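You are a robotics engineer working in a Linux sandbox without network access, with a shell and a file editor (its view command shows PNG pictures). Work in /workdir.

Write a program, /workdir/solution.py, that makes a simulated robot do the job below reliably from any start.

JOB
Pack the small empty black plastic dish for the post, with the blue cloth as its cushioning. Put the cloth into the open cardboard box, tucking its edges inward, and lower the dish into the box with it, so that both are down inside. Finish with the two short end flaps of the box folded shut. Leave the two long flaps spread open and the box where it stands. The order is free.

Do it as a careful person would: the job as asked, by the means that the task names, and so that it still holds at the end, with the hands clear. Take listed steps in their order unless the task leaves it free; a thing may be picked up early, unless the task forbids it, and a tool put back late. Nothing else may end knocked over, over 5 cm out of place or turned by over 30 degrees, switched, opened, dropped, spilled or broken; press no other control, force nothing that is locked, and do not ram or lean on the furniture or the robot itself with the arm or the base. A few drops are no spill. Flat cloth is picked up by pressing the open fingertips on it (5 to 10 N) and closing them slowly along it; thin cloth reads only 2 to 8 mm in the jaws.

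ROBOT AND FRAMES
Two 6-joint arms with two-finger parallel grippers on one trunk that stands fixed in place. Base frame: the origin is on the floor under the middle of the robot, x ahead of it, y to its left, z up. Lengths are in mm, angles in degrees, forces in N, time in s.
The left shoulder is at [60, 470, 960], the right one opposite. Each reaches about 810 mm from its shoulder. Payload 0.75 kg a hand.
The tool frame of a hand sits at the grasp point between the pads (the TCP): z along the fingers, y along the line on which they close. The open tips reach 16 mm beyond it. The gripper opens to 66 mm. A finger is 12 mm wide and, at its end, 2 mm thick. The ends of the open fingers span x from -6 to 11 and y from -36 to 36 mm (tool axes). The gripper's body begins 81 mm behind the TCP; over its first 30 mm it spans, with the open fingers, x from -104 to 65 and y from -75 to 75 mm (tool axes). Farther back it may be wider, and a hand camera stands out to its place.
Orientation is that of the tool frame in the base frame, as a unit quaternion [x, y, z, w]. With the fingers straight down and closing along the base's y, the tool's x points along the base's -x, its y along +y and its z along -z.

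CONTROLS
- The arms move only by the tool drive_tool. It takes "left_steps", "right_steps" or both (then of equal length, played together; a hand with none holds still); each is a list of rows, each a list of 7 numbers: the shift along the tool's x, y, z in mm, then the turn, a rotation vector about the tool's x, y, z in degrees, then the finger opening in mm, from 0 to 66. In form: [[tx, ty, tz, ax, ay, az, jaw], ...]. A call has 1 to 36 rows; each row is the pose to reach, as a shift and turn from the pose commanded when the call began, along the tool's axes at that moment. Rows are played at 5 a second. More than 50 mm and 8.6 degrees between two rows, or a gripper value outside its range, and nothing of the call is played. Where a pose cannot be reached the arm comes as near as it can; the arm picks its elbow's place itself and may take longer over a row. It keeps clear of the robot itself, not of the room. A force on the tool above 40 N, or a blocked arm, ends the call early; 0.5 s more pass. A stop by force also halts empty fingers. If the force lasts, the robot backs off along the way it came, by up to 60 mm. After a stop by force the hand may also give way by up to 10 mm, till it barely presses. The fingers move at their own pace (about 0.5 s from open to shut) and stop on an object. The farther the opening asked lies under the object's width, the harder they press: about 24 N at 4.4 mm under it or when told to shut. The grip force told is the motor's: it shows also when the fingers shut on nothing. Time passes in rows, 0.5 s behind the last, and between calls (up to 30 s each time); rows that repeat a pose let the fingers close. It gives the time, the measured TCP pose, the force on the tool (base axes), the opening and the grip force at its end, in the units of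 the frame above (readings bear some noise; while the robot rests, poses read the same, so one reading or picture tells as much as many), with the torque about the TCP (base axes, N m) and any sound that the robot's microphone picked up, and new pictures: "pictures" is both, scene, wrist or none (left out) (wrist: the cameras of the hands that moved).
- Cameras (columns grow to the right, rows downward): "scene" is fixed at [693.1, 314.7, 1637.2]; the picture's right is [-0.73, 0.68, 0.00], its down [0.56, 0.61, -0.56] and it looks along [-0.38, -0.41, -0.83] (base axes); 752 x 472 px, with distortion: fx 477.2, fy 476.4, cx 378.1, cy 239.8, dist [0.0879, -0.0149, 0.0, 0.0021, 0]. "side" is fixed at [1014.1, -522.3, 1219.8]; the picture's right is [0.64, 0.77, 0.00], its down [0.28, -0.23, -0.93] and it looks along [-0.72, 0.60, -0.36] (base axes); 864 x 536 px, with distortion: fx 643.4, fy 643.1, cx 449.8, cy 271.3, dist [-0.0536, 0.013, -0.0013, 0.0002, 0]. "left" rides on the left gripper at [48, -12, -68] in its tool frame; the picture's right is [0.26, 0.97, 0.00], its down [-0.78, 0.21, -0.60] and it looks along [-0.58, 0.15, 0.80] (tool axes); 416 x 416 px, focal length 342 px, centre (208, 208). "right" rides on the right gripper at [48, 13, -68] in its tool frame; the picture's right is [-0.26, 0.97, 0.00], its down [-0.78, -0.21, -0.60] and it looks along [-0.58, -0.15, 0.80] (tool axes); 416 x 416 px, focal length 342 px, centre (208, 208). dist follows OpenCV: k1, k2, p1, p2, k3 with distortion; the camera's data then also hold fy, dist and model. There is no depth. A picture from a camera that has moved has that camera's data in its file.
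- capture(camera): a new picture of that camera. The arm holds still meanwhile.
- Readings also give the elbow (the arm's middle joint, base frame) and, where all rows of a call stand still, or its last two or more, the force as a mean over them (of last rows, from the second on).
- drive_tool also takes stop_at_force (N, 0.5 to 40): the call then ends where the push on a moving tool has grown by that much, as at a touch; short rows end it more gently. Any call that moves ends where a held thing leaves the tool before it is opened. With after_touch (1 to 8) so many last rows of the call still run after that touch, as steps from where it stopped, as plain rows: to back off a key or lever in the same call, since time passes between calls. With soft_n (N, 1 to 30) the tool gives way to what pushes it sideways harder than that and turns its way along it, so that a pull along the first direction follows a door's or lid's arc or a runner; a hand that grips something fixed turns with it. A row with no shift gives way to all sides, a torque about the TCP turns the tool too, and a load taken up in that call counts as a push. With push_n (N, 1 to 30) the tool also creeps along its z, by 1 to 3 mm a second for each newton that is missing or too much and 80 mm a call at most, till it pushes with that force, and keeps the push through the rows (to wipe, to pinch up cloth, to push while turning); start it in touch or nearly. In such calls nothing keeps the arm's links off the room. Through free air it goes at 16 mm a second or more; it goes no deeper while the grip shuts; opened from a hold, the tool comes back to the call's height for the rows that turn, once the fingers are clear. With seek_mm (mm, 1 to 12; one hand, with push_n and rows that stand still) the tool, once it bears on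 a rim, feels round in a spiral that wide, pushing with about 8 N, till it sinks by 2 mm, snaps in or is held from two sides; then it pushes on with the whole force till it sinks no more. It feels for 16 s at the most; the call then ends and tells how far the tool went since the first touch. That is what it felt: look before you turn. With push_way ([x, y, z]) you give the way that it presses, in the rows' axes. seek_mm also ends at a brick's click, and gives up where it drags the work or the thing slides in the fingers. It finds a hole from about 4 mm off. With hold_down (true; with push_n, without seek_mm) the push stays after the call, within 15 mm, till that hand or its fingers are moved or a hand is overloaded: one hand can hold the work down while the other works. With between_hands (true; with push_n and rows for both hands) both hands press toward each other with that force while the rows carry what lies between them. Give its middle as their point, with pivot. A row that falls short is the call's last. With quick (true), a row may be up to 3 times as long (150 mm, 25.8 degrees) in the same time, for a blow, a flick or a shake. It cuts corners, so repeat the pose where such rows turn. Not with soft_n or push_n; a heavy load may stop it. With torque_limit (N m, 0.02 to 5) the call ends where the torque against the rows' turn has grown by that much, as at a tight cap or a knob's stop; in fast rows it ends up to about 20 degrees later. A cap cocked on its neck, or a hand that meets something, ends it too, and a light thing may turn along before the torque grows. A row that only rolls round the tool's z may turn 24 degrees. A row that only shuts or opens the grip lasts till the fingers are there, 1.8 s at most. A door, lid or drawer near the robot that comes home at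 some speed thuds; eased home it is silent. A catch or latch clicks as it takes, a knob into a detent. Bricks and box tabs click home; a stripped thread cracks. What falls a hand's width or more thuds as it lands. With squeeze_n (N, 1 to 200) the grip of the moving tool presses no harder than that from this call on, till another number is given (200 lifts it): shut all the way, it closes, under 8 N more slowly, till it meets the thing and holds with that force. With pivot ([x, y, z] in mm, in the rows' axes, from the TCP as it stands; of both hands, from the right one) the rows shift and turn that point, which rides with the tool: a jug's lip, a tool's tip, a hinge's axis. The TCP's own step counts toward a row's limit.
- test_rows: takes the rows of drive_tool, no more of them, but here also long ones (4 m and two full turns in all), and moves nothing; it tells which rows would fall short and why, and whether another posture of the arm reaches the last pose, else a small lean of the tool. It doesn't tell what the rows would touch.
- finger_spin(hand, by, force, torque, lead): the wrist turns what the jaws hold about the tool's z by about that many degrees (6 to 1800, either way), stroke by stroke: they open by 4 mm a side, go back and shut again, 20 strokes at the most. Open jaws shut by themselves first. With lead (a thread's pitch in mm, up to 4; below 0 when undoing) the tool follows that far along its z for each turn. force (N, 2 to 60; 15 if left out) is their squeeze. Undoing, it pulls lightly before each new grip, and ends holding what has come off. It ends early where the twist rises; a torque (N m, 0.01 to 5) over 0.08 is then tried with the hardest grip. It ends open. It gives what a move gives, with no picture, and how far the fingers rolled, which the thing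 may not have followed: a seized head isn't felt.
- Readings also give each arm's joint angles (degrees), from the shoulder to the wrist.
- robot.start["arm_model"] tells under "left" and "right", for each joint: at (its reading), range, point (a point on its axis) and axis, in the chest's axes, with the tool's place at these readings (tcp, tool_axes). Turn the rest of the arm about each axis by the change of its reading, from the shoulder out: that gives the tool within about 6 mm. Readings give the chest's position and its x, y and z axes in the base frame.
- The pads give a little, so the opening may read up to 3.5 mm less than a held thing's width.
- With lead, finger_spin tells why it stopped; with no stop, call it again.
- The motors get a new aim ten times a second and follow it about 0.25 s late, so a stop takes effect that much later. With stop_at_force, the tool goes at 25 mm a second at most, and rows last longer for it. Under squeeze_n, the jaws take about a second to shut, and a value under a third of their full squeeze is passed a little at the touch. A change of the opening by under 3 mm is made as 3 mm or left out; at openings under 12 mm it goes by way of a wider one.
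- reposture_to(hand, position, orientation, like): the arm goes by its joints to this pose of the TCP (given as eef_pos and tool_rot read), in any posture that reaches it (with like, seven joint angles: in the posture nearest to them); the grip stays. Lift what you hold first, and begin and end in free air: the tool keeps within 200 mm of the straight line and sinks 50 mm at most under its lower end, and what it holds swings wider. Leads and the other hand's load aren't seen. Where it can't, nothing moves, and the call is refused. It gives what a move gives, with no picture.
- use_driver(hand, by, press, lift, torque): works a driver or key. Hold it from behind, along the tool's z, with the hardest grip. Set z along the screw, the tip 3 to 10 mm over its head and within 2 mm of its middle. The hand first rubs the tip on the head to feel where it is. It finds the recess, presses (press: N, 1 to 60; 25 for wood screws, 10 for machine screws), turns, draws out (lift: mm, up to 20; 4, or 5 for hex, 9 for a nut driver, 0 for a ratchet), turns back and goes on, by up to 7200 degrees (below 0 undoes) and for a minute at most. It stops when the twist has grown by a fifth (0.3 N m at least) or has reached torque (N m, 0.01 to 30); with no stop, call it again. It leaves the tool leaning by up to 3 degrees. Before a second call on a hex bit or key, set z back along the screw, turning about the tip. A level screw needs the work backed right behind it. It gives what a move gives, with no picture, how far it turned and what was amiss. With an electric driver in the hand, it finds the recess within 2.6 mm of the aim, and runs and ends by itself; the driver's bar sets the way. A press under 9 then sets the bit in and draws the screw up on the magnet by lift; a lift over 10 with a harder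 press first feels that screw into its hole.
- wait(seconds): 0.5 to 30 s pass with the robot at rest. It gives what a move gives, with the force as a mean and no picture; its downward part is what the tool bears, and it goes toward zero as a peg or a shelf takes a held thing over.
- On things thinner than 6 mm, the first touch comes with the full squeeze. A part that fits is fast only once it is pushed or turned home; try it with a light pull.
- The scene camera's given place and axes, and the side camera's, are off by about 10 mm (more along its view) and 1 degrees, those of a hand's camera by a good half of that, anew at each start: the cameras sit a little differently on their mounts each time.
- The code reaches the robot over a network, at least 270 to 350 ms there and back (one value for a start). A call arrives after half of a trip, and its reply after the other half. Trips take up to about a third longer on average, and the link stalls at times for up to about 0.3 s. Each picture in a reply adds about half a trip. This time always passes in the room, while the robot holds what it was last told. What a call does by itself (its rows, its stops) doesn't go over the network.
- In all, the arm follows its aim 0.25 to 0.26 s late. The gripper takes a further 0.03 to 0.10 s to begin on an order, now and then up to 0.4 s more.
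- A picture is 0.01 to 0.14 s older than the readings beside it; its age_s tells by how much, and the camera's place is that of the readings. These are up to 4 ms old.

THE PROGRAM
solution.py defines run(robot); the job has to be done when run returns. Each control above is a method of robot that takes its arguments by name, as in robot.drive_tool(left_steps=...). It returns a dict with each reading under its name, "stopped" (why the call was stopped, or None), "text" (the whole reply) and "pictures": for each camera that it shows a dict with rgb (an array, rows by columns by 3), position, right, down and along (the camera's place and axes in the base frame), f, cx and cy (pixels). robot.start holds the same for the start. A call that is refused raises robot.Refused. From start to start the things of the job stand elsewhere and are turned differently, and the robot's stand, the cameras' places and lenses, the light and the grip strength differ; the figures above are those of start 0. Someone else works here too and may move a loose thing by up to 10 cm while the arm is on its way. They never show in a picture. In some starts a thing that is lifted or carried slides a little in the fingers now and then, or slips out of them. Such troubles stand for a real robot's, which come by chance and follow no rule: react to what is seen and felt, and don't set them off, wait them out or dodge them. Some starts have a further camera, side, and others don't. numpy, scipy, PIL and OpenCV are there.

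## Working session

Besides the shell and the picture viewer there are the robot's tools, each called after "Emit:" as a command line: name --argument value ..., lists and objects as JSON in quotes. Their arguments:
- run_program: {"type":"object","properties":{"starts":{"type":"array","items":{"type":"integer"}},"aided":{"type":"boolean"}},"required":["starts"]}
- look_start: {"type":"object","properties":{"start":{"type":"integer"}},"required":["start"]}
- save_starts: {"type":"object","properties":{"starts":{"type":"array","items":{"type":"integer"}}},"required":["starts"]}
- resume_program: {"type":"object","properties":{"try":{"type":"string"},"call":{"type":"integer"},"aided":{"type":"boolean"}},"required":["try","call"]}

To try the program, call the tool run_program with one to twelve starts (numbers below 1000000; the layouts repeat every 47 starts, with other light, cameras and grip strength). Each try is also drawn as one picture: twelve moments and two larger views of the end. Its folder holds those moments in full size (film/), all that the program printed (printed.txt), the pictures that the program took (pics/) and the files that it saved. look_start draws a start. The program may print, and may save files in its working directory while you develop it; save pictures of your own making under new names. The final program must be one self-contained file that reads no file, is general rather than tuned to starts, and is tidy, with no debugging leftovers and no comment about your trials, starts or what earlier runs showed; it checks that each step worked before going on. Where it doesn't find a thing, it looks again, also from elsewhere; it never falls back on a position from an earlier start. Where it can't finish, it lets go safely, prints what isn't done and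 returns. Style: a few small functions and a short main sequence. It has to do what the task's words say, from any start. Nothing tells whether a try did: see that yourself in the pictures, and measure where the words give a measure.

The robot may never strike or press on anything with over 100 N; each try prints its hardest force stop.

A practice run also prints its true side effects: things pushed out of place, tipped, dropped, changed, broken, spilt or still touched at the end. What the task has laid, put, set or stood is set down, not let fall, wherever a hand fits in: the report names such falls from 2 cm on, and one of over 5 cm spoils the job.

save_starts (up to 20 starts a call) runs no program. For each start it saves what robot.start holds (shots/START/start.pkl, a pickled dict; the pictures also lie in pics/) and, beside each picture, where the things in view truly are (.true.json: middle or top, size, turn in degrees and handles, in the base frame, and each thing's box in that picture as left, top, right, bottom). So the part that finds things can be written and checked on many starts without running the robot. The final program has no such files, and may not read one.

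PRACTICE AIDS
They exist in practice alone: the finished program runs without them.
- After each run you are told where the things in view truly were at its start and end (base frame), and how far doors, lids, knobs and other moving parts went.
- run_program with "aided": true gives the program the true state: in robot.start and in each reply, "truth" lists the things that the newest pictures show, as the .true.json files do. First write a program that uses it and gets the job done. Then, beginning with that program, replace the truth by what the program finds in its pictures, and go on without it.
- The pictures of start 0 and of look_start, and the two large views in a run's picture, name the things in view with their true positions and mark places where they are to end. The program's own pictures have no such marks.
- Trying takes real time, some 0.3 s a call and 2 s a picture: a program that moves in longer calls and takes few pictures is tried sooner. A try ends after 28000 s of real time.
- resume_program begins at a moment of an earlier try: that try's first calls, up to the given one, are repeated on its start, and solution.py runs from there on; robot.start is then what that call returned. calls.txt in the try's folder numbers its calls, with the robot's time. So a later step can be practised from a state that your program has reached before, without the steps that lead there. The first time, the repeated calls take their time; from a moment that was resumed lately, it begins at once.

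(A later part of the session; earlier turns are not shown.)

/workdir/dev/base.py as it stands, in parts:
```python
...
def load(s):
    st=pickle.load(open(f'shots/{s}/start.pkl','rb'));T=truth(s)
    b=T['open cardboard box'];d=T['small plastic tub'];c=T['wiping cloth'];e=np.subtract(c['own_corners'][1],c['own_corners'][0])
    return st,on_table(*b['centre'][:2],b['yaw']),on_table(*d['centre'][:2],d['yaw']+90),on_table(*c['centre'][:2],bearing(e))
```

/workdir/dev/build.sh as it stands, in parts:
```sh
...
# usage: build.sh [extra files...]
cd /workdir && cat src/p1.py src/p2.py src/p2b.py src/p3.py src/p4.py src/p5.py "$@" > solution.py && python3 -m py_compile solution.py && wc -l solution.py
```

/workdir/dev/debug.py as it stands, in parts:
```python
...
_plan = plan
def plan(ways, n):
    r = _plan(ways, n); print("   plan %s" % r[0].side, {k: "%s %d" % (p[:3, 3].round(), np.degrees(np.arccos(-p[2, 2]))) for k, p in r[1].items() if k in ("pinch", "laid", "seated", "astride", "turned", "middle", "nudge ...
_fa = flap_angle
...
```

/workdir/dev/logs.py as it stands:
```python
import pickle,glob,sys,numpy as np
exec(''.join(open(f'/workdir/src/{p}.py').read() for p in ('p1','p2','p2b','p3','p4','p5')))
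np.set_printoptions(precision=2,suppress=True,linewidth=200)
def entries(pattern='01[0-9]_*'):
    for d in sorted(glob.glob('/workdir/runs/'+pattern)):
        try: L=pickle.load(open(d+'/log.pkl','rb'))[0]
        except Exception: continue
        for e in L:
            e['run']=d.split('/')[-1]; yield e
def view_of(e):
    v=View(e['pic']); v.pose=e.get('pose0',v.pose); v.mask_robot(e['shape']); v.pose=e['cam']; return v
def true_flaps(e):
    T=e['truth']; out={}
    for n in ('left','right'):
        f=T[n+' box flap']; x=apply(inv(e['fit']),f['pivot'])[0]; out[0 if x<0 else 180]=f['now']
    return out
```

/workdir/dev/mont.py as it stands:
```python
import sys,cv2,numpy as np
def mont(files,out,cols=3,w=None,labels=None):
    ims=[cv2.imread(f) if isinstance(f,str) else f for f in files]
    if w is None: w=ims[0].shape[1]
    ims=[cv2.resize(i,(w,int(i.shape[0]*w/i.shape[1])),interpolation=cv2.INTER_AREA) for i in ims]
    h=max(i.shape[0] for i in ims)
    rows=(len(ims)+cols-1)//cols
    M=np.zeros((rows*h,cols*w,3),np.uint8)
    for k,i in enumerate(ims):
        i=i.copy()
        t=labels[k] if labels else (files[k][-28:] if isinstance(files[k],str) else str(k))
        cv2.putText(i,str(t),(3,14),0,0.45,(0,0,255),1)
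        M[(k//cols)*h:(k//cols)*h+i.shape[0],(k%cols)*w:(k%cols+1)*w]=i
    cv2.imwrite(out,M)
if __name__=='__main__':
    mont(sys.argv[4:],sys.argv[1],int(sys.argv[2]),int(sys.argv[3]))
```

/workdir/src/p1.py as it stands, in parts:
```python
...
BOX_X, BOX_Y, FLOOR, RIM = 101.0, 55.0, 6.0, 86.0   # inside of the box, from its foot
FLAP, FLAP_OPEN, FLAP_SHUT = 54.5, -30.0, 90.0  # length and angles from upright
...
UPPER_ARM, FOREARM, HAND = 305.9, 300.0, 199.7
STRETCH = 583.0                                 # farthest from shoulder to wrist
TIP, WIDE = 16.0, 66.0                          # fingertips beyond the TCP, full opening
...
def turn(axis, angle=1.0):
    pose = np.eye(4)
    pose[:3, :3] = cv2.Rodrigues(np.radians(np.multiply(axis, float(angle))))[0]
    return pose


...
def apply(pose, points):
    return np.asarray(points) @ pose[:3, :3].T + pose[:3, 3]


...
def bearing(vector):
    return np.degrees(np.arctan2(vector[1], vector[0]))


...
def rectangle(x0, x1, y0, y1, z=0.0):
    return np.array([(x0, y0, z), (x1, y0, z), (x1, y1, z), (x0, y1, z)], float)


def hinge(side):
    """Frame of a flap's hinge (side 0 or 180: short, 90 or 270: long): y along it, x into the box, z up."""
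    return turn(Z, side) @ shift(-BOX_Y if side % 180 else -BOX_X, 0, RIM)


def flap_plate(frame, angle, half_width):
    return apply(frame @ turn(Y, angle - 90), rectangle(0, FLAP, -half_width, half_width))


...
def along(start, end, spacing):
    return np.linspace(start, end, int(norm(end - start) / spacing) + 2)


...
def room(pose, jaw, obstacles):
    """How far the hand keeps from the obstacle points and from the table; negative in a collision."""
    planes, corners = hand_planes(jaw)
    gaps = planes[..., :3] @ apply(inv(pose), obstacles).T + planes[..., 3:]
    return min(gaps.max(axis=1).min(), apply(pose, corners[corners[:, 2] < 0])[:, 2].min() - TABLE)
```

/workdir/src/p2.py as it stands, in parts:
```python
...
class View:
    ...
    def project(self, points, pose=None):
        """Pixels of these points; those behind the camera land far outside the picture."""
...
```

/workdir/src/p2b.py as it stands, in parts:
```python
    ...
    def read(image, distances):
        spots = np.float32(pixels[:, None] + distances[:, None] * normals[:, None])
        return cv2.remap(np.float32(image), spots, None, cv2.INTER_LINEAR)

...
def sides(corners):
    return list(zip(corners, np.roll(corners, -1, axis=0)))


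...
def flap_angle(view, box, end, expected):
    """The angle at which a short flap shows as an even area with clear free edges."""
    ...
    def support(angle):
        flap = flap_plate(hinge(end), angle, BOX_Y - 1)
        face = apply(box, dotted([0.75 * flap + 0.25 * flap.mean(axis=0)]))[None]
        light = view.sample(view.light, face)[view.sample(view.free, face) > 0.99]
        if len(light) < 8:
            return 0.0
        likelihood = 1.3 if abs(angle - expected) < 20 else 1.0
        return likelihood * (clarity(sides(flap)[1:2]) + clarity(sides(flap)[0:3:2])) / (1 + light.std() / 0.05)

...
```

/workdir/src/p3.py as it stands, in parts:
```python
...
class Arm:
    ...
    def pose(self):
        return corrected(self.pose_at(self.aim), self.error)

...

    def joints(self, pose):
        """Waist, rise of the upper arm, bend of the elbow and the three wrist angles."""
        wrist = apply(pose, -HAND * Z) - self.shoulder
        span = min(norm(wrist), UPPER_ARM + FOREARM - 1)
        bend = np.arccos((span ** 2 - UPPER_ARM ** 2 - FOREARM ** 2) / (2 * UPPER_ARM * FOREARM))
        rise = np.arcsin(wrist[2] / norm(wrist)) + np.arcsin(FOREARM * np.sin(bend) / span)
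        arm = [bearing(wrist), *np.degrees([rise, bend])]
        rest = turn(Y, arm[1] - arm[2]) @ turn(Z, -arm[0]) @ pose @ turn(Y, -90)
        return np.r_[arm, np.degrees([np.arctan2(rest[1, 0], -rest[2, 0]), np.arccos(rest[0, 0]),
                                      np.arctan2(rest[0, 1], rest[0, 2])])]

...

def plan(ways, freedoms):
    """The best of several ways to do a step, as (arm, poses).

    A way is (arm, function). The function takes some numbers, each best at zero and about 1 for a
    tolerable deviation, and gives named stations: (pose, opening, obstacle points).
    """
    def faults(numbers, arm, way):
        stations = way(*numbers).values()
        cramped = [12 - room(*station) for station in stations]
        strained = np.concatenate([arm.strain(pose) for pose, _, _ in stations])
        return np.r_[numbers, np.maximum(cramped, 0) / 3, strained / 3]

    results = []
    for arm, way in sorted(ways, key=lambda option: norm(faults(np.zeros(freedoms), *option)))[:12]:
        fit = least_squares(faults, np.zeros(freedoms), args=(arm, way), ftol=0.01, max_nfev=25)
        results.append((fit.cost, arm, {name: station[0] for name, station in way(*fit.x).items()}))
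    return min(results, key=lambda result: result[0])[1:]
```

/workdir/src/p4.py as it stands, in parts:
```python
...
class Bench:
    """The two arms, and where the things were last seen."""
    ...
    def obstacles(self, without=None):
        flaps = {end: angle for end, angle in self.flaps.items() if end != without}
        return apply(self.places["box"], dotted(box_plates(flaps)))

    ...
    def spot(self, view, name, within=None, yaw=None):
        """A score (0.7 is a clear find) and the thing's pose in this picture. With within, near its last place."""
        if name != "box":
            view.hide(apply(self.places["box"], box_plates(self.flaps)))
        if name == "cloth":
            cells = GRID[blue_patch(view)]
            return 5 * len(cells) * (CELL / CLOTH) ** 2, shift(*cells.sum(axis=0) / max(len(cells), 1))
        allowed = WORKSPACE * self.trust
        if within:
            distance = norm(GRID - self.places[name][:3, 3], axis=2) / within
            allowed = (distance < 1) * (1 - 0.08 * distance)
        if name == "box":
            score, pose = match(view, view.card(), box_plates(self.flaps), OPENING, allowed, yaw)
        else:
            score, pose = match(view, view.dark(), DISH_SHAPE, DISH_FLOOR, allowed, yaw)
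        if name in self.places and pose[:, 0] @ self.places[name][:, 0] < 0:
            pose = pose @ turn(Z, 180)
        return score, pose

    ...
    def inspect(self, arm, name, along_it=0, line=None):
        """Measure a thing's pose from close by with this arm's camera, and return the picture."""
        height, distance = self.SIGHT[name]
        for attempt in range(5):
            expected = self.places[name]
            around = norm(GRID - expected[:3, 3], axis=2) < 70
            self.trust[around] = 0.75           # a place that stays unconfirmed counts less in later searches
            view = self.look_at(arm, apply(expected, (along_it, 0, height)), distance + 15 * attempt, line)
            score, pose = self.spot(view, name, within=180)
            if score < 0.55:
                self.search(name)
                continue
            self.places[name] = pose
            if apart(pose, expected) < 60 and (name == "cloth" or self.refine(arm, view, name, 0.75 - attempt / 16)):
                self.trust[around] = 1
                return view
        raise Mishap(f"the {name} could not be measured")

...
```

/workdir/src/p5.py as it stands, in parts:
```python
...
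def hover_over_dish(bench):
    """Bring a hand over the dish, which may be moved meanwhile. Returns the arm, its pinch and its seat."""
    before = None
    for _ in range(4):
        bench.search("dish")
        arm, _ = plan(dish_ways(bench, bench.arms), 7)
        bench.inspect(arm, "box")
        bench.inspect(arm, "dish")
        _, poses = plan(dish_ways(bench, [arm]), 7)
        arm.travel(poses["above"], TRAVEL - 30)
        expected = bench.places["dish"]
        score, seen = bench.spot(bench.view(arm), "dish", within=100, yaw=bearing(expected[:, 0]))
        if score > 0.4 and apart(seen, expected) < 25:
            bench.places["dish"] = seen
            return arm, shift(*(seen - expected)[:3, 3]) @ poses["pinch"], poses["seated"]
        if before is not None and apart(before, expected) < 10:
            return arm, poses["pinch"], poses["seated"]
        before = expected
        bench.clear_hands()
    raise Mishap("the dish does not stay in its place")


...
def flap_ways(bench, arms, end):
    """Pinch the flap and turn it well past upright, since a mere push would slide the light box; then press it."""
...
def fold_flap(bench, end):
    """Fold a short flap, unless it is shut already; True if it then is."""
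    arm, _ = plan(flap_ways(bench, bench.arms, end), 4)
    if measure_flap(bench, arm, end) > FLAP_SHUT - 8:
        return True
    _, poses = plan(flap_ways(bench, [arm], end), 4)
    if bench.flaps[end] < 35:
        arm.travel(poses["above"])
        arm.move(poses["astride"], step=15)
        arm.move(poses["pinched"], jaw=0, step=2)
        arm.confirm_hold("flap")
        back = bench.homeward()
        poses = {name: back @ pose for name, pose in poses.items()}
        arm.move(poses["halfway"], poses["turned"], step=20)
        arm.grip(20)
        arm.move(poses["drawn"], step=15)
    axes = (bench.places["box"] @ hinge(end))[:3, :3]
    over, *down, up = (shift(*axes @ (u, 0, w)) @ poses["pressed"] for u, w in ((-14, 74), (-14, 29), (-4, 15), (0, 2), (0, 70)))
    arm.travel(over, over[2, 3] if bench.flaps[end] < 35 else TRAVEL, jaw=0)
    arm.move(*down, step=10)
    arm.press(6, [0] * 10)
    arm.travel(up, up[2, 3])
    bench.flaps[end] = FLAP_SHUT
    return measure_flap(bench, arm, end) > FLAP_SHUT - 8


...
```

```bash
cd /workdir; cat dev/tl.py; python3 dev/tl.py runs/024_*; for d in runs/024_*; do echo "== $d"; grep -E 'Trouble|REJECTED|STOP' $d/printed.txt | cut -c1-170; done
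```

```text
import sys,re,numpy as np
# timeline of box position / flaps / dish / cloth from TRUE lines
for d in sys.argv[1:]:
    L=[l for l in open(d+'/printed.txt').read().split('\n') if l.strip()]
    print(d.split('/')[1], L[0][:60]); last='';prev=None;b0=None;out=[]
    for l in L:
        if l.startswith('#'): last=l.split()[0]+l.split()[1]+':'+l.split()[2].split('<')[-1][:9]
        if 'STOP' in l or l.startswith(('Trouble','Not done','Traceback')): out.append('!!'+l[:150]+' '+l.split('STOP')[-1][:80]*('STOP' in l))
        m=re.search(r"TRUE box \[([-\d.]+), ([-\d.]+), [-\d.]+\] ([-\d.]+) \d+ flaps \[([-\d.]+), ([-\d.]+), ([-\d.]+), ([-\d.]+)\].*'dish', \[.*?\], '\[(.*?)\]', [-\d.]+, (\d+), \[([\d.]+), ([\d.]+)\]\) \('cloth', '\[(.*?)\]', ([\d.]+)",l)
        if m:
            g=m.groups(); b=np.array([float(v) for v in g[:3]])
            if b0 is None: b0=b
            dz=[round(float(v)) for v in g[7].split()]; c=[round(float(v)) for v in g[11].split()]
            s="b(%d,%d,%d)"%tuple(b-b0)+" f%d/%d/%d/%d"%tuple(round(float(v)) for v in g[3:7])
            s=s.replace("/-80/-80","")
            if abs(dz[0])<100 and abs(dz[1])<50: s+=f" d({dz[0]},{dz[1]}) top{float(g[10]):.0f} t{g[8]}"
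            if c[2]<60 and abs(c[0])<100 and abs(c[1])<50: s+=f" c{float(g[12]):.0f}"
            if s!=prev and prev is not None: out.append(last+' '+s)
            prev=s
    print('    '+'\n    '.join(out))
024_start117 start None
    #22r:travel b(0,0,0) f-30/-30 c827
    !!#41 l cross<travel t=114/469 at=[ 280.  410. 1088.] err=[  72.6 -455.6 -139.2] F=[-14.  31.  -8.] jaw=24.1/0.0 STOP stopped in row 3 (left hand): the   stopped in row 3 (left hand): the force on the tool passed its limit at 40 N (t
    #43r:travel b(0,0,0) f-30/-30 d(-2,8) top852 t10 c818
    #49r:travel b(0,0,0) f-30/-30 d(0,8) top846 t9 c814
    #61r:travel b(3,-1,-1) f90/-30 d(1,5) top847 t9 c813
    #75r:travel b(1,-6,-3) f90/90 d(2,6) top847 t10 c814
024_start119 start None
    #21r:travel b(0,0,0) f-30/-30 c846
    #41r:travel b(0,0,0) f-30/-30 d(-13,10) top854 t11 c827
    #46r:travel b(0,0,0) f-30/-30 d(0,9) top854 t10 c825
    #52r:travel b(0,0,0) f-30/-30 d(0,12) top852 t11 c822
    #64r:travel b(4,5,0) f-30/90 d(-6,13) top847 t8 c821
    #78r:travel b(1,0,-1) f90/88 d(-8,14) top849 t9 c818
    !!Trouble: a short flap is not shut 
    #89r:travel b(1,0,-1) f90/88 d(-8,13) top849 t9 c818
024_start121 start None
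    #22r:travel b(0,0,0) f-30/-30 c839
    #42r:travel b(0,0,0) f-30/-30 d(-5,-6) top848 t7 c817
    #48r:travel b(0,0,0) f-30/-30 d(-6,-7) top844 t6 c812
    #60r:travel b(2,-2,-1) f90/-30 d(-13,-10) top847 t9 c815
    !!#66 r move<fold_flap t=178/584 at=[345.  14. 883.] err=[-9.5  4.1 -5.1] F=[-14. -26.  -4.] jaw=33.1/0.0 STOP stopped in row 6 (right hand): the force   stopped in row 6 (right hand): the force on the tool passed its limit at 40 N (
    !!Trouble: stopped in row 6 (right hand): the force on the tool passed its limit at 40 N (the readings are from after the stop); the commanded pose is n 
    #70r:travel b(2,-2,-1) f90/-28 d(-13,-10) top847 t9 c815
    !!#76 r move<fold_flap t=201/611 at=[347.  12. 883.] err=[-9.7  7.6 -4.9] F=[3. 5. 2.] jaw=26.5/0.3 STOP stopped in row 7 (right hand): the force on the  stopped in row 7 (right hand): the force on the tool passed its limit at 40 N (
    !!Trouble: stopped in row 7 (right hand): the force on the tool passed its limit at 40 N (the readings are from after the stop); the commanded pose is n 
    #80r:travel b(2,-2,-1) f90/-27 d(-13,-10) top847 t9 c815
    #94r:travel b(10,-13,-5) f90/90 d(-12,-11) top847 t9 c815
024_start129 start None
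    #21r:travel b(0,0,0) f-30/-30 c855
    #44r:travel b(-5,4,-1) f-30/-30 d(14,12) top842 t11 c849
    #51l:travel b(-5,4,-1) f-30/-30 d(15,12) top838 t10 c850
    #63l:travel b(-2,6,2) f90/-30 d(16,12) top837 t10 c844
    #77l:travel b(-1,4,2) f90/90 d(20,8) top837 t10 c844
024_start131 start None
    #21r:travel b(-1,-2,0) f-30/-30 c845
    #43r:travel b(-1,-2,0) f-30/-30 d(-5,3) top856 t17 c838
    #50l:travel b(-1,-2,0) f-30/-30 d(-5,4) top847 t13 c832
    #62l:travel b(-4,-2,-3) f-30/90 d(-1,5) top846 t12 c837
    #76l:travel b(-5,-5,-4) f90/90 d(3,6) top845 t11 c835
024_start136 start None
    #22r:travel b(0,0,0) f-30/-30 c840
    #52r:travel b(0,0,0) f-30/-30 d(3,-10) top859 t11 c826
    #58r:travel b(0,0,0) f-30/-30 d(2,-9) top857 t12 c826
    #70r:travel b(4,3,0) f90/-30 d(2,-10) top857 t12 c825
    #84r:travel b(7,4,-1) f90/90 d(-6,-9) top847 t6 c825
024_start140 start None
    #21r:travel b(-5,-6,0) f-30/-30 c847
    #51r:travel b(-5,-6,0) f-30/-30 d(5,-11) top856 t16 c834
    #58l:travel b(-5,-6,0) f-30/-30 d(4,-12) top849 t14 c832
    #70l:travel b(-3,-4,-1) f-30/90 d(2,-13) top847 t12 c833
    #86l:travel b(-6,-4,-3) f90/89 d(1,-13) top848 t12 c834
024_start141 start None
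    #21r:travel b(-5,3,2) f-30/-30 c829
    #41r:travel b(-5,3,2) f-30/-30 d(-3,6) top843 t7 c812
    #48l:travel b(-5,3,2) f-30/-30 d(-3,7) top842 t7 c812
    #60l:travel b(-6,-6,1) f90/-30 d(-4,8) top843 t8 c811
    #74l:travel b(3,-2,5) f90/90 d(-6,9) top842 t8 c811
024_start142 start None
    #23l:travel b(0,0,0) f-30/-30 c856
    #41l:travel b(0,0,0) f-30/-30 d(-9,-3) top830 t2 c852
    #48r:travel b(0,0,0) f-30/-30 d(-9,-3) top831 t3 c852
    #60r:travel b(0,6,0) f-30/90 d(-9,-3) top830 t3 c844
    #75l:travel b(4,4,2) f90/90 d(-11,-2) top830 t3 c844
024_start144 start None
    #22r:travel b(0,0,0) f-30/-30 c841
    #42r:travel b(0,0,0) f-30/-30 d(-1,10) top843 t11 c827
    #48r:travel b(0,0,0) f-30/-30 d(-1,12) top837 t9 c826
    #60r:travel b(8,0,0) f-30/90 d(-1,14) top838 t10 c827
    #74r:travel b(9,-7,-4) f90/90 d(-1,13) top838 t10 c827
    !!Trouble: a short flap is not shut 
    #85r:travel b(9,-7,-4) f90/90 d(-2,13) top838 t10 c827
    !!Trouble: a short flap is not shut 
    #96r:travel b(9,-7,-4) f90/90 d(-2,13) top838 t11 c827
    !!Trouble: a short flap is not shut 
024_start148 start None
    #21r:travel b(-2,1,1) f-30/-30 c832
    #53r:travel b(-2,1,1) f-30/-30 d(13,-11) top834 t6 c819
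    #58r:travel b(-2,1,1) f-30/-30 d(11,-12) top834 t6 c819
    #64r:travel b(-2,1,1) f-30/-30 d(12,-11) top831 t4 c819
    #76r:travel b(-3,2,2) f-30/90 d(12,-12) top831 t3 c819
    #91l:travel b(0,4,3) f90/90 d(11,-10) top831 t4 c819
024_start153 start None
    #22l:travel b(0,0,0) f-30/-30 c860
    #50l:travel b(0,0,0) f-30/-30 d(0,2) top843 t10 c858
    #56l:travel b(0,0,0) f-30/-30 d(-1,2) top839 t8 c857
    #68l:travel b(4,-10,-4) f90/-30 d(-4,2) top840 t9 c845
    #82l:travel b(0,-9,-5) f90/90 d(-5,2) top840 t9 c845
== runs/024_start117
#41 l cross<travel t=114/469 at=[ 280.  410. 1088.] err=[  72.6 -455.6 -139.2] F=[-14.  31.  -8.] jaw=24.1/0.0 STOP stopped in row 3 (left hand): the force on the tool pa
== runs/024_start119
Trouble: a short flap is not shut
== runs/024_start121
#66 r move<fold_flap t=178/584 at=[345.  14. 883.] err=[-9.5  4.1 -5.1] F=[-14. -26.  -4.] jaw=33.1/0.0 STOP stopped in row 6 (right hand): the force on the tool passed i
Trouble: stopped in row 6 (right hand): the force on the tool passed its limit at 40 N (the readings are from after the stop); the commanded pose is now the measured one
#76 r move<fold_flap t=201/611 at=[347.  12. 883.] err=[-9.7  7.6 -4.9] F=[3. 5. 2.] jaw=26.5/0.3 STOP stopped in row 7 (right hand): the force on the tool passed its lim
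Trouble: stopped in row 7 (right hand): the force on the tool passed its limit at 40 N (the readings are from after the stop); the commanded pose is now the measured one
== runs/024_start129
== runs/024_start131
== runs/024_start136
== runs/024_start140
   fit 071_left at=[382.   -2.9] yaw=141.0 error=[-0.5  1.2 -3.5] mount=[ 2.5 -5.  -6.2] [0.46, 0.64, 0.51, 0.24, 0.35] share=0.64 REJECTED
== runs/024_start141
== runs/024_start142
== runs/024_start144
Trouble: a short flap is not shut
Trouble: a short flap is not shut
Trouble: a short flap is not shut
== runs/024_start148
   fit 040_left at=[540.  99.] yaw=63.0 error=[-0.7  1.2  2.2] mount=[ 1.2  1.2 -5. ] [0.73, 0.71, 0.73, 0.73, 0.8] share=0.80 REJECTED
== runs/024_start153
```

```bash
cd /workdir; for s in 144 119; do echo == $s; grep -v '^\s*$' runs/024_start$s/printed.txt | grep -E 'flap .* reads|fit .*|Trouble' | tail -22 | cut -c1-150; done; echo; grep -v '^\s*$' runs/024_start121/printed.txt | grep -E '^#(6[3-7]|7[4-6]|8[3-9]) |plan' | cut -c1-150 | tail -18; grep -B3 -A1 REJ runs/024_start140/printed.txt | cut -c1-170; ls runs/024_start144/*.png runs/024_start119/*.png | tr '\n' ' '
```

```text
== 144
   flap 180 expected -30.0 reads -30
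   fit 075_right at=[426.1 -62.2] yaw=130.4 error=[-6.1 -0.2 -1.7] mount=[6.2 1.2 5. ] [0.96, 0.73, 0.58, 0.41, 0.38] share=0.96 
   flap 180 expected 90.0 reads 82
Trouble: a short flap is not shut
   fit 078_right at=[434.9 -54.4] yaw=130.2 error=[-4.7 -0.5 -1. ] mount=[6.2 1.2 5. ] [0.93, 0.64, 0.57, 0.75, 0.5] share=0.93 
   flap 0 expected 90 reads 90
   fit 080_right at=[427.2 -59.7] yaw=130.5 error=[-7.3 -0.1 -2.3] mount=[6.2 1.2 5. ] [0.95, 0.73, 0.56, 0.56, 0.5] share=0.95 
   flap 180 expected 82 reads 82
   fit 086_right at=[428.8 -61.4] yaw=130.6 error=[-8.4 -0.2 -2.3] mount=[6.2 1.2 5. ] [0.95, 0.73, 0.6, 0.47, 0.43] share=0.95 
   flap 180 expected 90.0 reads 82
Trouble: a short flap is not shut
   fit 089_right at=[436.  -52.6] yaw=130.2 error=[-6.1 -0.1 -1.2] mount=[6.2 1.2 5. ] [0.93, 0.68, 0.6, 0.94, 0.46] share=0.94 
   flap 0 expected 90 reads 90
   fit 091_right at=[428.4 -58.6] yaw=130.9 error=[-7.7  0.1 -2.4] mount=[6.2 1.2 5. ] [0.95, 0.72, 0.57, 0.62, 0.51] share=0.95 
   flap 180 expected 82 reads 82
   fit 097_right at=[429.6 -61. ] yaw=130.5 error=[-8.8 -0.2 -2.5] mount=[6.2 1.2 5. ] [0.95, 0.74, 0.59, 0.46, 0.48] share=0.95 
   flap 180 expected 90.0 reads 82
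Trouble: a short flap is not shut
   fit 100_right at=[436.9 -51.8] yaw=130.1 error=[-7.3  0.  -1.4] mount=[6.2 1.2 5. ] [0.91, 0.69, 0.58, 0.92, 0.41] share=0.92 
   flap 0 expected 90 reads 90
   fit 102_right at=[429.  -58.9] yaw=130.7 error=[-8.1  0.  -2.5] mount=[6.2 1.2 5. ] [0.95, 0.74, 0.56, 0.59, 0.5] share=0.95 
   flap 180 expected 82 reads 84
== 119
   fit 007_right at=[368.4 -48.3] yaw=-146.1 error=[1.5 2.4 0.3] mount=[-11.2  -3.8  10. ] [0.96, 0.96, 0.67, 0.42, 0.39] share=0.96 
   fit 022_right at=[367.6 -47.4] yaw=-146.2 error=[2.7 2.5 0.4] mount=[-11.2  -3.8  11.2] [0.96, 0.94, 0.69, 0.39, 0.36] share=0.96 
   fit 024_right at=[367.5 -47.7] yaw=-146.2 error=[2.6 2.5 0.5] mount=[-11.2  -3.8  11.2] [0.96, 0.95, 0.69, 0.39, 0.36] share=0.96 
   fit 028_left at=[362.1 -43.2] yaw=-146.8 error=[-2.8  2.2 -1.2] mount=[-7.5  6.2 -2.5] [0.98, 0.63, 0.68, 0.41, 0.37] share=0.98 
   fit 030_left at=[583.2 192.3] yaw=169.2 error=[-3.1  2.2 -1.1] mount=[-7.5  6.2 -2.5] [0.85, 0.76, 0.88, 0.88, 0.98] share=0.98 
   fit 042_right at=[368.1 -46.7] yaw=-146.1 error=[2.7 2.6 0.4] mount=[-11.2  -3.8  11.2] [0.93, 0.93, 0.66, 0.35, 0.33] share=0.93 
   fit 047_right at=[367.8 -47.3] yaw=-146.1 error=[3.  2.6 0.4] mount=[-11.2  -3.8  11.2] [0.93, 0.93, 0.65, 0.38, 0.37] share=0.93 
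   fit 053_right at=[367.6 -44.2] yaw=-146.5 error=[-1.3  2.4 -0.2] mount=[-11.2  -3.8  11.2] [0.98, 0.6, 0.56, 0.52, 0.5] share=0.98 
   flap 0 expected -30.0 reads -30
   fit 065_right at=[366.8 -41. ] yaw=-146.4 error=[-3.9  2.1  1.1] mount=[-11.2  -3.8  11.2] [0.98, 0.69, 0.62, 0.52, 0.5] share=0.98 
   flap 0 expected 90.0 reads 90
   fit 067_right at=[365.7 -44. ] yaw=-146.1 error=[-0.   1.4  1.4] mount=[-11.2  -3.8  11.2] [0.96, 0.58, 0.73, 0.51, 0.45] share=0.96 
   flap 180 expected -30.0 reads -30
   fit 079_right at=[368.1 -46.7] yaw=-147.0 error=[-1.1  2.   0.1] mount=[-11.2  -3.8  11.2] [0.92, 0.72, 0.62, 0.51, 0.32] share=0.92 
   flap 180 expected 90.0 reads 82
Trouble: a short flap is not shut
   fit 082_right at=[364.7 -47.7] yaw=-147.5 error=[-2.2  1.7  0.9] mount=[-11.2  -3.8  11.2] [0.96, 0.96, 0.54, 0.52, 0.52] share=0.96 
   flap 0 expected 90 reads 90
   fit 084_right at=[366.8 -44.3] yaw=-146.7 error=[-4.3  2.8  0.4] mount=[-11.2  -3.8  11.2] [0.96, 0.73, 0.63, 0.49, 0.38] share=0.96 
   flap 180 expected 82 reads 82
   fit 090_right at=[367.  -43.8] yaw=-146.5 error=[-5.4  3.   0.2] mount=[-11.2  -3.8  11.2] [0.93, 0.68, 0.65, 0.47, 0.43] share=0.93 
   flap 180 expected 90.0 reads 86

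#65 r move<fold_flap t=175/582 at=[332.  27. 883.] err=[-0.3 -3.6 -5.9] F=[4. 8. 6.] jaw=65.5/0.1 
#66 r move<fold_flap t=178/584 at=[345.  14. 883.] err=[-9.5  4.1 -5.1] F=[-14. -26.  -4.] jaw=33.1/0.0 STOP stopped in row 6 (right hand): the force 
#67 r grip<release t=179/585 at=[335.  18. 877.] err=[-0.3  1.1 -1. ] F=[ 0. -1. -1.] jaw=30.1/0.0 
   plan right {'astride': '[ 462. -102.  879.] 0', 'turned': '[ 473. -113.  871.] 41'}
   plan right {'astride': '[332.  33. 879.] 0', 'turned': '[360.   5. 871.] 42'}
   plan right {'astride': '[334.  25. 879.] 0', 'turned': '[362.  -4. 871.] 42'}
#74 r cross<travel t=198/607 at=[334.  25. 937.] err=[ 1.4 -1.3  2.2] F=[ -8. -13.  -2.] jaw=65.9/0.1 
#75 r move<fold_flap t=199/609 at=[334.  25. 883.] err=[-1.6 -0.5 -3.1] F=[5. 7. 6.] jaw=65.9/0.1 
#76 r move<fold_flap t=201/611 at=[347.  12. 883.] err=[-9.7  7.6 -4.9] F=[3. 5. 2.] jaw=26.5/0.3 STOP stopped in row 7 (right hand): the force on the
   plan right {'astride': '[ 463. -105.  879.] 0', 'turned': '[ 474. -116.  871.] 42'}
   plan right {'astride': '[332.  33. 879.] 0', 'turned': '[360.   5. 871.] 42'}
   plan right {'astride': '[336.  23. 879.] 0', 'turned': '[364.  -6. 871.] 41'}
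#84 r cross<travel t=221/634 at=[336.  23. 938.] err=[-2.9  2.7 -0.8] F=[ -9. -18.  -2.] jaw=66.1/0.1 
#85 r move<fold_flap t=223/635 at=[336.  23. 884.] err=[-0.3 -3.9 -2.9] F=[4. 8. 6.] jaw=66.1/0.0 
#86 r move<fold_flap t=226/641 at=[349.  10. 884.] err=[-3.  -3.  -2.7] F=[19. 33. -0.] jaw=2.0/22.0 
#87 r move<fold_flap t=228/653 at=[364.  -6. 875.] err=[-0.1 -4.7 -3.7] F=[3. 3. 4.] jaw=2.0/22.0 
#88 r grip<fold_flap t=230/658 at=[364.  -6. 875.] err=[-0.3 -5.3 -4.3] F=[-7. -6.  2.] jaw=20.0/0.0 
#89 r move<fold_flap t=232/659 at=[389. -30. 923.] err=[-1.4 -1.4 -2.7] F=[-4. -3. -9.] jaw=20.0/0.0 
#69 l cross<travel t=176/583 at=[323. -49. 934.] err=[ 0.8  1.  -9.9] F=[-14.  27.  -5.] jaw=0.0/22.8 
#70 l cross<travel t=178/585 at=[ 225.   -3. 1067.] err=[ 0.4 -0.4  1.9] F=[ -0.   3. -10.] jaw=65.8/0.0 
   match 071_left 9x4 score=0.71 at=[382.   -2.9] yaw=141
   fit 071_left at=[382.   -2.9] yaw=141.0 error=[-0.5  1.2 -3.5] mount=[ 2.5 -5.  -6.2] [0.46, 0.64, 0.51, 0.24, 0.35] share=0.64 REJECTED
      TRUE box [372.0, -9.0, 804.0] -131.0 0 flaps [-30.2, 90.0, -80.0, -80.0] ('dish', [361.0, -2.0, 814.0], '[  1.9 -12.9  53. ]', 1.0, 12, [781.0, 847.0]) ('cloth', '[
runs/024_start119/film.png runs/024_start119/fit_004_right.png runs/024_start119/fit_007_right.png runs/024_start119/fit_022_right.png runs/024_start119/fit_024_right.png runs/024_start119/fit_028_left.png runs/024_start119/fit_030_left.png runs/024_start119/fit_042_right.png runs/024_start119/fit_047_right.png runs/024_start119/fit_053_right.png runs/024_start119/fit_065_right.png runs/024_start119/fit_067_right.png runs/024_start119/fit_079_right.png runs/024_start119/fit_082_right.png runs/024_start119/fit_084_right.png runs/024_start119/fit_090_right.png runs/024_start144/film.png runs/024_start144/fit_004_right.png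 runs/024_start144/fit_007_right.png runs/024_start144/fit_023_right.png runs/024_start144/fit_025_right.png runs/024_start144/fit_029_left.png runs/024_start144/fit_031_left.png runs/024_start144/fit_043_right.png runs/024_start144/fit_049_right.png runs/024_start144/fit_061_right.png runs/024_start144/fit_063_right.png runs/024_start144/fit_075_right.png runs/024_start144/fit_078_right.png runs/024_start144/fit_080_right.png runs/024_start144/fit_086_right.png runs/024_start144/fit_089_right.png runs/024_start144/fit_091_right.png runs/024_start144/fit_097_right.png runs/024_start144/fit_100_right.png runs/024_start144/fit_102_right.png 
```

```bash
cd /workdir/dev; python3 - <<'EOF'
from logs import *
from mont import mont
ims=[];lab=[]
for run,tag in (('024_start144','075_right'),('024_start144','078_right'),('024_start119','079_right')):
    e=[e for e in entries(run) if e['tag']==tag][0]; v=view_of(e)
    im=cv2.resize(e['pic']['rgb'][...,::-1],None,fx=1.5,fy=1.5,interpolation=cv2.INTER_CUBIC)
    for end in (0,180):
      for a,c in ((90,(0,0,255)),(82,(0,255,0))):
        for u in v.project(apply(e['fit'],np.concatenate([along(p,q,8) for p,q in sides(flap_plate(hinge(end),a,54))]))): cv2.circle(im,tuple(np.int32((u+.5)*1.5)),1,c,-1)
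    ims.append(im); lab.append(run+tag)
mont(ims,'m.png',3,None,lab)
print({k:v for k,v in e['truth']['left box flap'].items()}); print(e['truth']['open cardboard box'])
EOF
```

```text
{'name': 'left box flap', 'centre': [306.0, -82.0, 848.0], 'handles': [[322.0, -71.0, 848.0]], 'moves': 'turns', 'axis': [-0.54, 0.84, 0.0], 'pivot': [283.0, -96.0, 847.0], 'now': 90.0, 'shut_open': [90.0, -12.0]}
{'name': 'open cardboard box', 'centre': [368.0, -42.0, 804.0], 'size': [208.0, 116.0, 86.0], 'yaw': 33.0, 'tilt': 0, 'foot_top_z': [761.0, 847.0]}
```

View /workdir/dev/m.png

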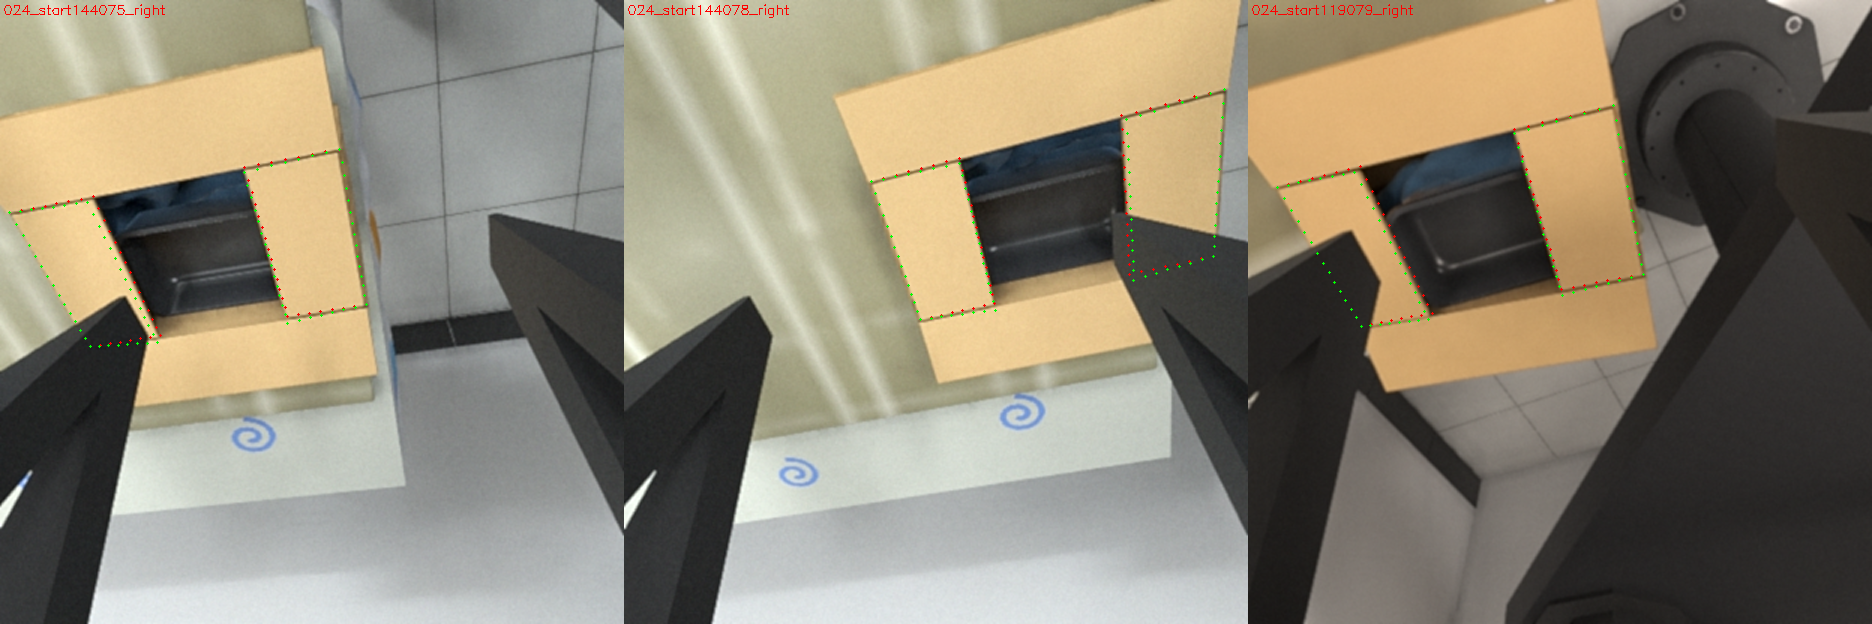

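```bash
cd /workdir/dev; cat > t34.py <<'EOF'
from logs import *
import collections
E=[e for e in entries('02[34]_*') if e['box'] and 'fit' in e and e.get('ok',True) and len(true_flaps(e))==2 and max(true_flaps(e).values())>35]
V=[view_of(e) for e in E]
for off,ln in ((0,54.5),(1.5,54.5),(2.5,54.5),(2.5,54)):
    def flap_plate(frame, angle, half_width):
        return apply(frame @ turn(Y, angle - 90), rectangle(0, ln if half_width<60 else FLAP, -half_width, half_width, off*(half_width<60)))
    R=collections.defaultdict(list)
    for e,v in zip(E,V):
        for end,a in true_flaps(e).items():
            u=apply(inv(e['fit']@hinge(end)),v.pose[:3,3])[0]
            if a>35: R[('shut' if a>80 else 'half','near' if u<100 else 'far')].append(flap_angle(v,e['fit'],end,90)-a)
    print(off,ln,{k:(len(r),np.round(np.percentile(r,[0,5,50,95,100])).tolist()) for k,r in sorted(R.items())},flush=True)
EOF
time python3 t34.py
```

```text
0 54.5 {('half', 'far'): (14, [-123.0, -47.0, 0.0, 46.0, 47.0]), ('half', 'near'): (24, [-30.0, -1.0, 3.0, 5.0, 5.0]), ('shut', 'far'): (82, [-172.0, -172.0, 0.0, 3.0, 6.0]), ('shut', 'near'): (74, [-8.0, -8.0, -1.0, 2.0, 4.0])}
1.5 54.5 {('half', 'far'): (14, [-123.0, -47.0, 0.0, 46.0, 47.0]), ('half', 'near'): (24, [-30.0, -1.0, 3.0, 5.0, 5.0]), ('shut', 'far'): (82, [-172.0, -172.0, 0.0, 3.0, 6.0]), ('shut', 'near'): (74, [-8.0, -8.0, -1.0, 2.0, 4.0])}
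2.5 54.5 {('half', 'far'): (14, [-123.0, -47.0, 0.0, 46.0, 47.0]), ('half', 'near'): (24, [-30.0, -1.0, 3.0, 5.0, 5.0]), ('shut', 'far'): (82, [-172.0, -172.0, 0.0, 3.0, 6.0]), ('shut', 'near'): (74, [-8.0, -8.0, -1.0, 2.0, 4.0])}
2.5 54 {('half', 'far'): (14, [-123.0, -47.0, 0.0, 46.0, 47.0]), ('half', 'near'): (24, [-30.0, -1.0, 3.0, 5.0, 5.0]), ('shut', 'far'): (82, [-172.0, -172.0, 0.0, 3.0, 6.0]), ('shut', 'near'): (74, [-8.0, -8.0, -1.0, 2.0, 4.0])}
real	1m30.998s
user	1m30.740s
sys	0m0.258s
```

```bash
cd /workdir/dev; sed -i 's/^    R=collections.defaultdict(list)/    flap_angle.__globals__["flap_plate"]=flap_plate; R=collections.defaultdict(list)/; s/((0,54.5),(1.5,54.5),(2.5,54.5),(2.5,54))/((1.5,54.5),(2.5,54.5),(2.5,54),(3.5,54.5))/' t34.py; time python3 t34.py
```

```text
1.5 54.5 {('half', 'far'): (14, [-123.0, -45.0, 3.0, 49.0, 49.0]), ('half', 'near'): (24, [0.0, 1.0, 4.0, 7.0, 7.0]), ('shut', 'far'): (82, [-172.0, -172.0, 0.0, 4.0, 8.0]), ('shut', 'near'): (74, [-6.0, -6.0, -2.0, 2.0, 5.0])}
2.5 54.5 {('half', 'far'): (14, [-123.0, -47.0, 4.0, 41.0, 49.0]), ('half', 'near'): (24, [2.0, 2.0, 5.0, 9.0, 9.0]), ('shut', 'far'): (82, [-172.0, -172.0, 2.0, 4.0, 8.0]), ('shut', 'near'): (74, [-4.0, -3.0, 0.0, 2.0, 4.0])}
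2.5 54 {('half', 'far'): (14, [-123.0, -47.0, 4.0, 41.0, 49.0]), ('half', 'near'): (24, [2.0, 2.0, 5.0, 9.0, 9.0]), ('shut', 'far'): (82, [-172.0, -172.0, 2.0, 4.0, 8.0]), ('shut', 'near'): (74, [-6.0, -4.0, 0.0, 2.0, 4.0])}
3.5 54.5 {('half', 'far'): (14, [-123.0, -47.0, 7.0, 41.0, 49.0]), ('half', 'near'): (24, [3.0, 4.0, 7.0, 9.0, 9.0]), ('shut', 'far'): (82, [-172.0, -172.0, 2.0, 5.0, 8.0]), ('shut', 'near'): (74, [-4.0, -4.0, 2.0, 4.0, 6.0])}
real	1m28.681s
user	1m28.544s
sys	0m0.261s
```

```bash
cd /workdir; python3 - <<'EOF'
def sub(path, old, new):
    s=open(path).read(); assert s.count(old)==1,(path,old,s.count(old)); open(path,'w').write(s.replace(old,new))
sub('src/p1.py','''def flap_plate(frame, angle, half_width):
    return apply(frame @ turn(Y, angle - 90), rectangle(0, FLAP, -half_width, half_width))''','''def flap_plate(frame, angle, half_width, thickness=0.0):
    return apply(frame @ turn(Y, angle - 90), rectangle(0, FLAP, -half_width, half_width, thickness))''')
sub('src/p2b.py','flap = flap_plate(hinge(end), angle, BOX_Y - 1)','flap = flap_plate(hinge(end), angle, BOX_Y - 1, thickness=2.5)')
sub('src/p3.py','''    def joints(self, pose):
        """Waist, rise of the upper arm, bend of the elbow and the three wrist angles."""
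        wrist = apply(pose, -HAND * Z) - self.shoulder
''','''    def wrist(self, pose):
        """The way from the shoulder to the wrist."""
        return apply(pose, -HAND * Z) - self.shoulder

    def joints(self, pose):
        """Waist, rise of the upper arm, bend of the elbow and the three wrist angles."""
        wrist = self.wrist(pose)
''')
sub('src/p3.py','''        wrist = apply(pose, -HAND * Z) - self.shoulder
        excess''','''        wrist = self.wrist(pose)
        excess''')
sub('src/p3.py','def plan(ways, freedoms):','def plan(ways, freedoms, spare=0):')
sub('src/p3.py','''tolerable deviation, and gives named stations: (pose, opening, obstacle points).
''','''tolerable deviation, and gives named stations: (pose, opening, obstacle points). The arm rather
    keeps a spare length of its stretch unused.
''')
sub('src/p3.py','''        return np.r_[numbers, np.maximum(cramped, 0) / 3, strained / 3]''','''        stretched = [norm(arm.wrist(pose)) + spare - STRETCH for pose, _, _ in stations]
        return np.r_[numbers, np.maximum(cramped, 0) / 3, strained / 3, np.clip(stretched, 0, spare) / 12]''')
sub('src/p5.py','arm, _ = plan(flap_ways(bench, bench.arms, end), 4)','arm, _ = plan(flap_ways(bench, bench.arms, end), 4, spare=25)')
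sub('src/p5.py','_, poses = plan(flap_ways(bench, [arm], end), 4)','_, poses = plan(flap_ways(bench, [arm], end), 4, spare=25)')
sub('src/p5.py','''    for _ in range(4):
        try:''','''    for _ in range(5):
        try:''')
sub('src/p4.py','''        if name in self.places and pose[:, 0] @ self.places[name][:, 0] < 0:''','''        if pose[:, 0] @ self.first_places.get(name, pose)[:, 0] < 0:''')
sub('src/p4.py','''            score, pose = self.spot(view, name, within=180)
''','''            steady = name == "box" and name in self.first_places and attempt < 2
            score, pose = self.spot(view, name, within=180, yaw=bearing(expected[:, 0]) if steady else None)
''')
sub('dev/debug.py','def plan(ways, n):\n    r = _plan(ways, n);','def plan(ways, n, **kw):\n    r = _plan(ways, n, **kw);')
EOF
dev/build.sh
cat > dev/t35.py <<'EOF'
exec(open('dev/base.py').read())
for s in range(47):
    st,B,D,C=load(s); b=Bench(type('R',(),dict(start=st))); b.places['box']=B; line=''
    for end in (0,180):
        for spare in (0,25):
            arm,P=plan(flap_ways(b,b.arms,end),4,spare)
            obs=b.obstacles(without=end)
            line+=' | %s %s lean %2d room %2d'%(arm.side[0],'/'.join('%d'%norm(arm.wrist(P[k])) for k in ('astride','turned','pressed')),np.degrees(np.arccos(-P['astride'][2,2])),min(room(P['astride'],WIDE,obs),room(P['turned'],0,obs)))
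        b.flaps[end]=90
    if max(map(int,__import__('re').findall(r'\b5\d\d\b',line) or [0]))>572: print(s,line,flush=True)
EOF
time python3 dev/t35.py
```

```text
1043 solution.py
0  | r 408/568/451 lean  3 room 14 | l 556/513/534 lean 24 room 11 | r 581/454/525 lean 13 room 15 | l 524/543/524 lean 19 room 12
1  | l 453/583/492 lean 12 room 14 | r 567/498/516 lean 29 room 14 | r 453/583/492 lean 11 room 12 | l 567/501/516 lean 30 room 13
2  | l 548/583/553 lean  6 room 14 | l 504/539/509 lean 18 room 12 | l 583/518/556 lean 16 room 12 | l 555/498/528 lean 23 room 11
3  | r 582/561/570 lean  0 room 15 | r 545/524/533 lean  9 room 13 | r 579/562/568 lean  0 room 16 | r 545/528/534 lean  8 room 13
4  | r 583/451/531 lean 10 room 14 | r 560/452/507 lean 17 room 14 | r 423/554/460 lean  0 room 16 | l 539/555/540 lean 27 room 10
5  | r 417/566/460 lean  0 room 16 | l 555/527/540 lean 23 room 11 | r 583/466/527 lean 16 room 15 | l 547/544/541 lean 19 room 12
6  | r 583/494/529 lean 23 room 13 | r 566/492/512 lean 28 room 14 | r 446/583/486 lean  7 room 14 | l 528/550/531 lean 25 room 10
7  | l 564/583/564 lean  9 room 13 | l 524/543/524 lean 19 room 12 | r 437/583/485 lean  9 room 14 | l 556/514/535 lean 24 room 11
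8  | r 427/581/474 lean  0 room 15 | l 555/492/525 lean 23 room 11 | l 540/583/547 lean  5 room 14 | r 566/488/508 lean 26 room 15
9  | r 448/574/483 lean  0 room 15 | l 518/548/523 lean 26 room 10 | r 581/466/530 lean 16 room 13 | r 562/467/510 lean 21 room 13
10  | l 583/533/562 lean  7 room 14 | l 549/501/527 lean 16 room 12 | l 568/581/566 lean  0 room 15 | l 528/541/526 lean 10 room 13
11  | l 552/583/555 lean  6 room 14 | l 507/539/512 lean 17 room 12 | l 583/520/557 lean 15 room 12 | l 554/497/528 lean 22 room 11
12  | l 583/483/529 lean 19 room 14 | l 565/481/511 lean 25 room 14 | l 444/583/484 lean  2 room 15 | l 424/562/466 lean 11 room 14
13  | l 583/544/565 lean 18 room 12 | l 552/517/534 lean 26 room 10 | r 443/583/488 lean 18 room 13 | l 541/546/537 lean 21 room 11
14  | l 583/518/555 lean 18 room 12 | l 558/507/531 lean 25 room 11 | l 546/583/552 lean  9 room 13 | l 502/539/509 lean 20 room 12
15  | r 583/488/525 lean 21 room 14 | r 566/487/509 lean 26 room 15 | r 429/582/475 lean  1 room 15 | r 421/566/468 lean 11 room 13
16  | l 583/544/565 lean 14 room 12 | l 552/518/535 lean 23 room 11 | l 579/583/575 lean  8 room 13 | l 542/545/537 lean 17 room 12
17  | l 522/583/536 lean 14 room 12 | r 567/492/509 lean 27 room 15 | r 431/583/479 lean  3 room 15 | l 561/509/528 lean 31 room 10
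18  | r 583/436/526 lean 13 room 14 | r 559/438/502 lean 17 room 13 | r 375/525/421 lean  2 room 15 | r 374/523/420 lean  2 room 15
19  | r 404/539/442 lean  1 room 15 | r 388/522/428 lean  9 room 14 | r 583/442/531 lean  8 room 15 | r 559/442/505 lean 14 room 15
20  | r 582/455/524 lean 16 room 13 | r 562/455/504 lean 20 room 13 | l 581/508/543 lean 26 room 11 | l 562/501/524 lean 31 room  9
22  | l 583/547/566 lean 13 room 12 | l 550/516/533 lean 21 room 11 | l 583/583/577 lean  6 room 14 | l 545/545/539 lean 16 room 12
23  | r 373/511/412 lean  0 room 16 | r 373/511/412 lean  0 room 16 | r 580/414/529 lean  0 room 16 | r 553/414/500 lean  8 room 15
24  | l 583/523/538 lean 33 room 11 | l 569/523/524 lean 37 room 13 | l 475/583/508 lean 22 room 13 | l 476/583/508 lean 22 room 12
25  | r 434/580/476 lean  0 room 16 | l 549/525/535 lean 19 room 12 | l 583/570/573 lean  8 room 13 | l 548/536/538 lean 17 room 12
26  | r 583/436/528 lean  6 room 15 | r 558/435/503 lean 14 room 15 | r 382/528/424 lean  1 room 15 | r 376/521/419 lean  5 room 15
27  | r 566/556/557 lean  0 room 15 | r 544/534/535 lean  5 room 14 | r 579/550/564 lean  0 room 15 | r 545/516/531 lean  8 room 13
29  | l 583/552/568 lean 13 room 12 | l 550/521/535 lean 21 room 11 | l 583/578/576 lean  8 room 13 | l 547/543/540 lean 17 room 12
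30  | l 578/583/574 lean  3 room 15 | l 539/544/534 lean 13 room 12 | l 583/541/564 lean 10 room 13 | l 549/509/530 lean 18 room 12
31  | l 519/583/536 lean 22 room 11 | r 566/506/510 lean 32 room 14 | r 441/583/488 lean 16 room 13 | l 572/537/541 lean 37 room 10
32  | r 357/510/402 lean  0 room 16 | r 357/510/402 lean  0 room 16 | r 583/421/529 lean  6 room 14 | r 555/415/499 lean 12 room 14
33  | l 583/536/563 lean  7 room 14 | l 548/503/528 lean 16 room 12 | l 569/578/566 lean  0 room 15 | l 532/542/529 lean 10 room 13
34  | r 408/538/444 lean  0 room 16 | r 392/522/429 lean  6 room 15 | r 583/438/532 lean  6 room 14 | r 557/437/505 lean 13 room 14
35  | l 583/537/562 lean 19 room 12 | l 555/514/534 lean 27 room 10 | l 569/582/568 lean 11 room 12 | l 532/545/531 lean 21 room 11
36  | r 583/491/525 lean 22 room 14 | l 546/547/541 lean 22 room 11 | r 431/583/477 lean  5 room 15 | l 554/522/537 lean 26 room 10
37  | l 583/531/546 lean 33 room 11 | l 570/532/534 lean 37 room 11 | l 502/583/524 lean 21 room 12 | l 484/563/507 lean 26 room 11
38  | l 512/564/522 lean  0 room 15 | l 506/558/516 lean  1 room 15 | l 583/497/551 lean  6 room 14 | l 551/471/518 lean 15 room 12
39  | r 583/439/529 lean  6 room 15 | r 559/438/504 lean 14 room 15 | r 390/532/431 lean  1 room 15 | r 380/521/422 lean  7 room 15
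42  | r 451/583/490 lean 11 room 14 | l 509/542/515 lean 25 room 10 | r 583/498/531 lean 25 room 14 | l 559/518/534 lean 31 room  9
43  | l 583/557/568 lean 28 room  9 | l 567/547/553 lean 32 room  8 | l 581/583/576 lean 21 room 11 | l 556/558/552 lean 28 room  9
44  | r 583/431/527 lean 12 room 14 | r 558/431/501 lean 16 room 14 | r 370/522/415 lean  1 room 15 | r 370/522/415 lean  1 room 15
46  | l 553/583/556 lean  2 room 15 | l 507/539/511 lean 13 room 12 | l 583/518/557 lean 11 room 13 | l 551/491/525 lean 19 room 12
real	1m13.482s
user	1m13.283s
sys	0m0.154s
```

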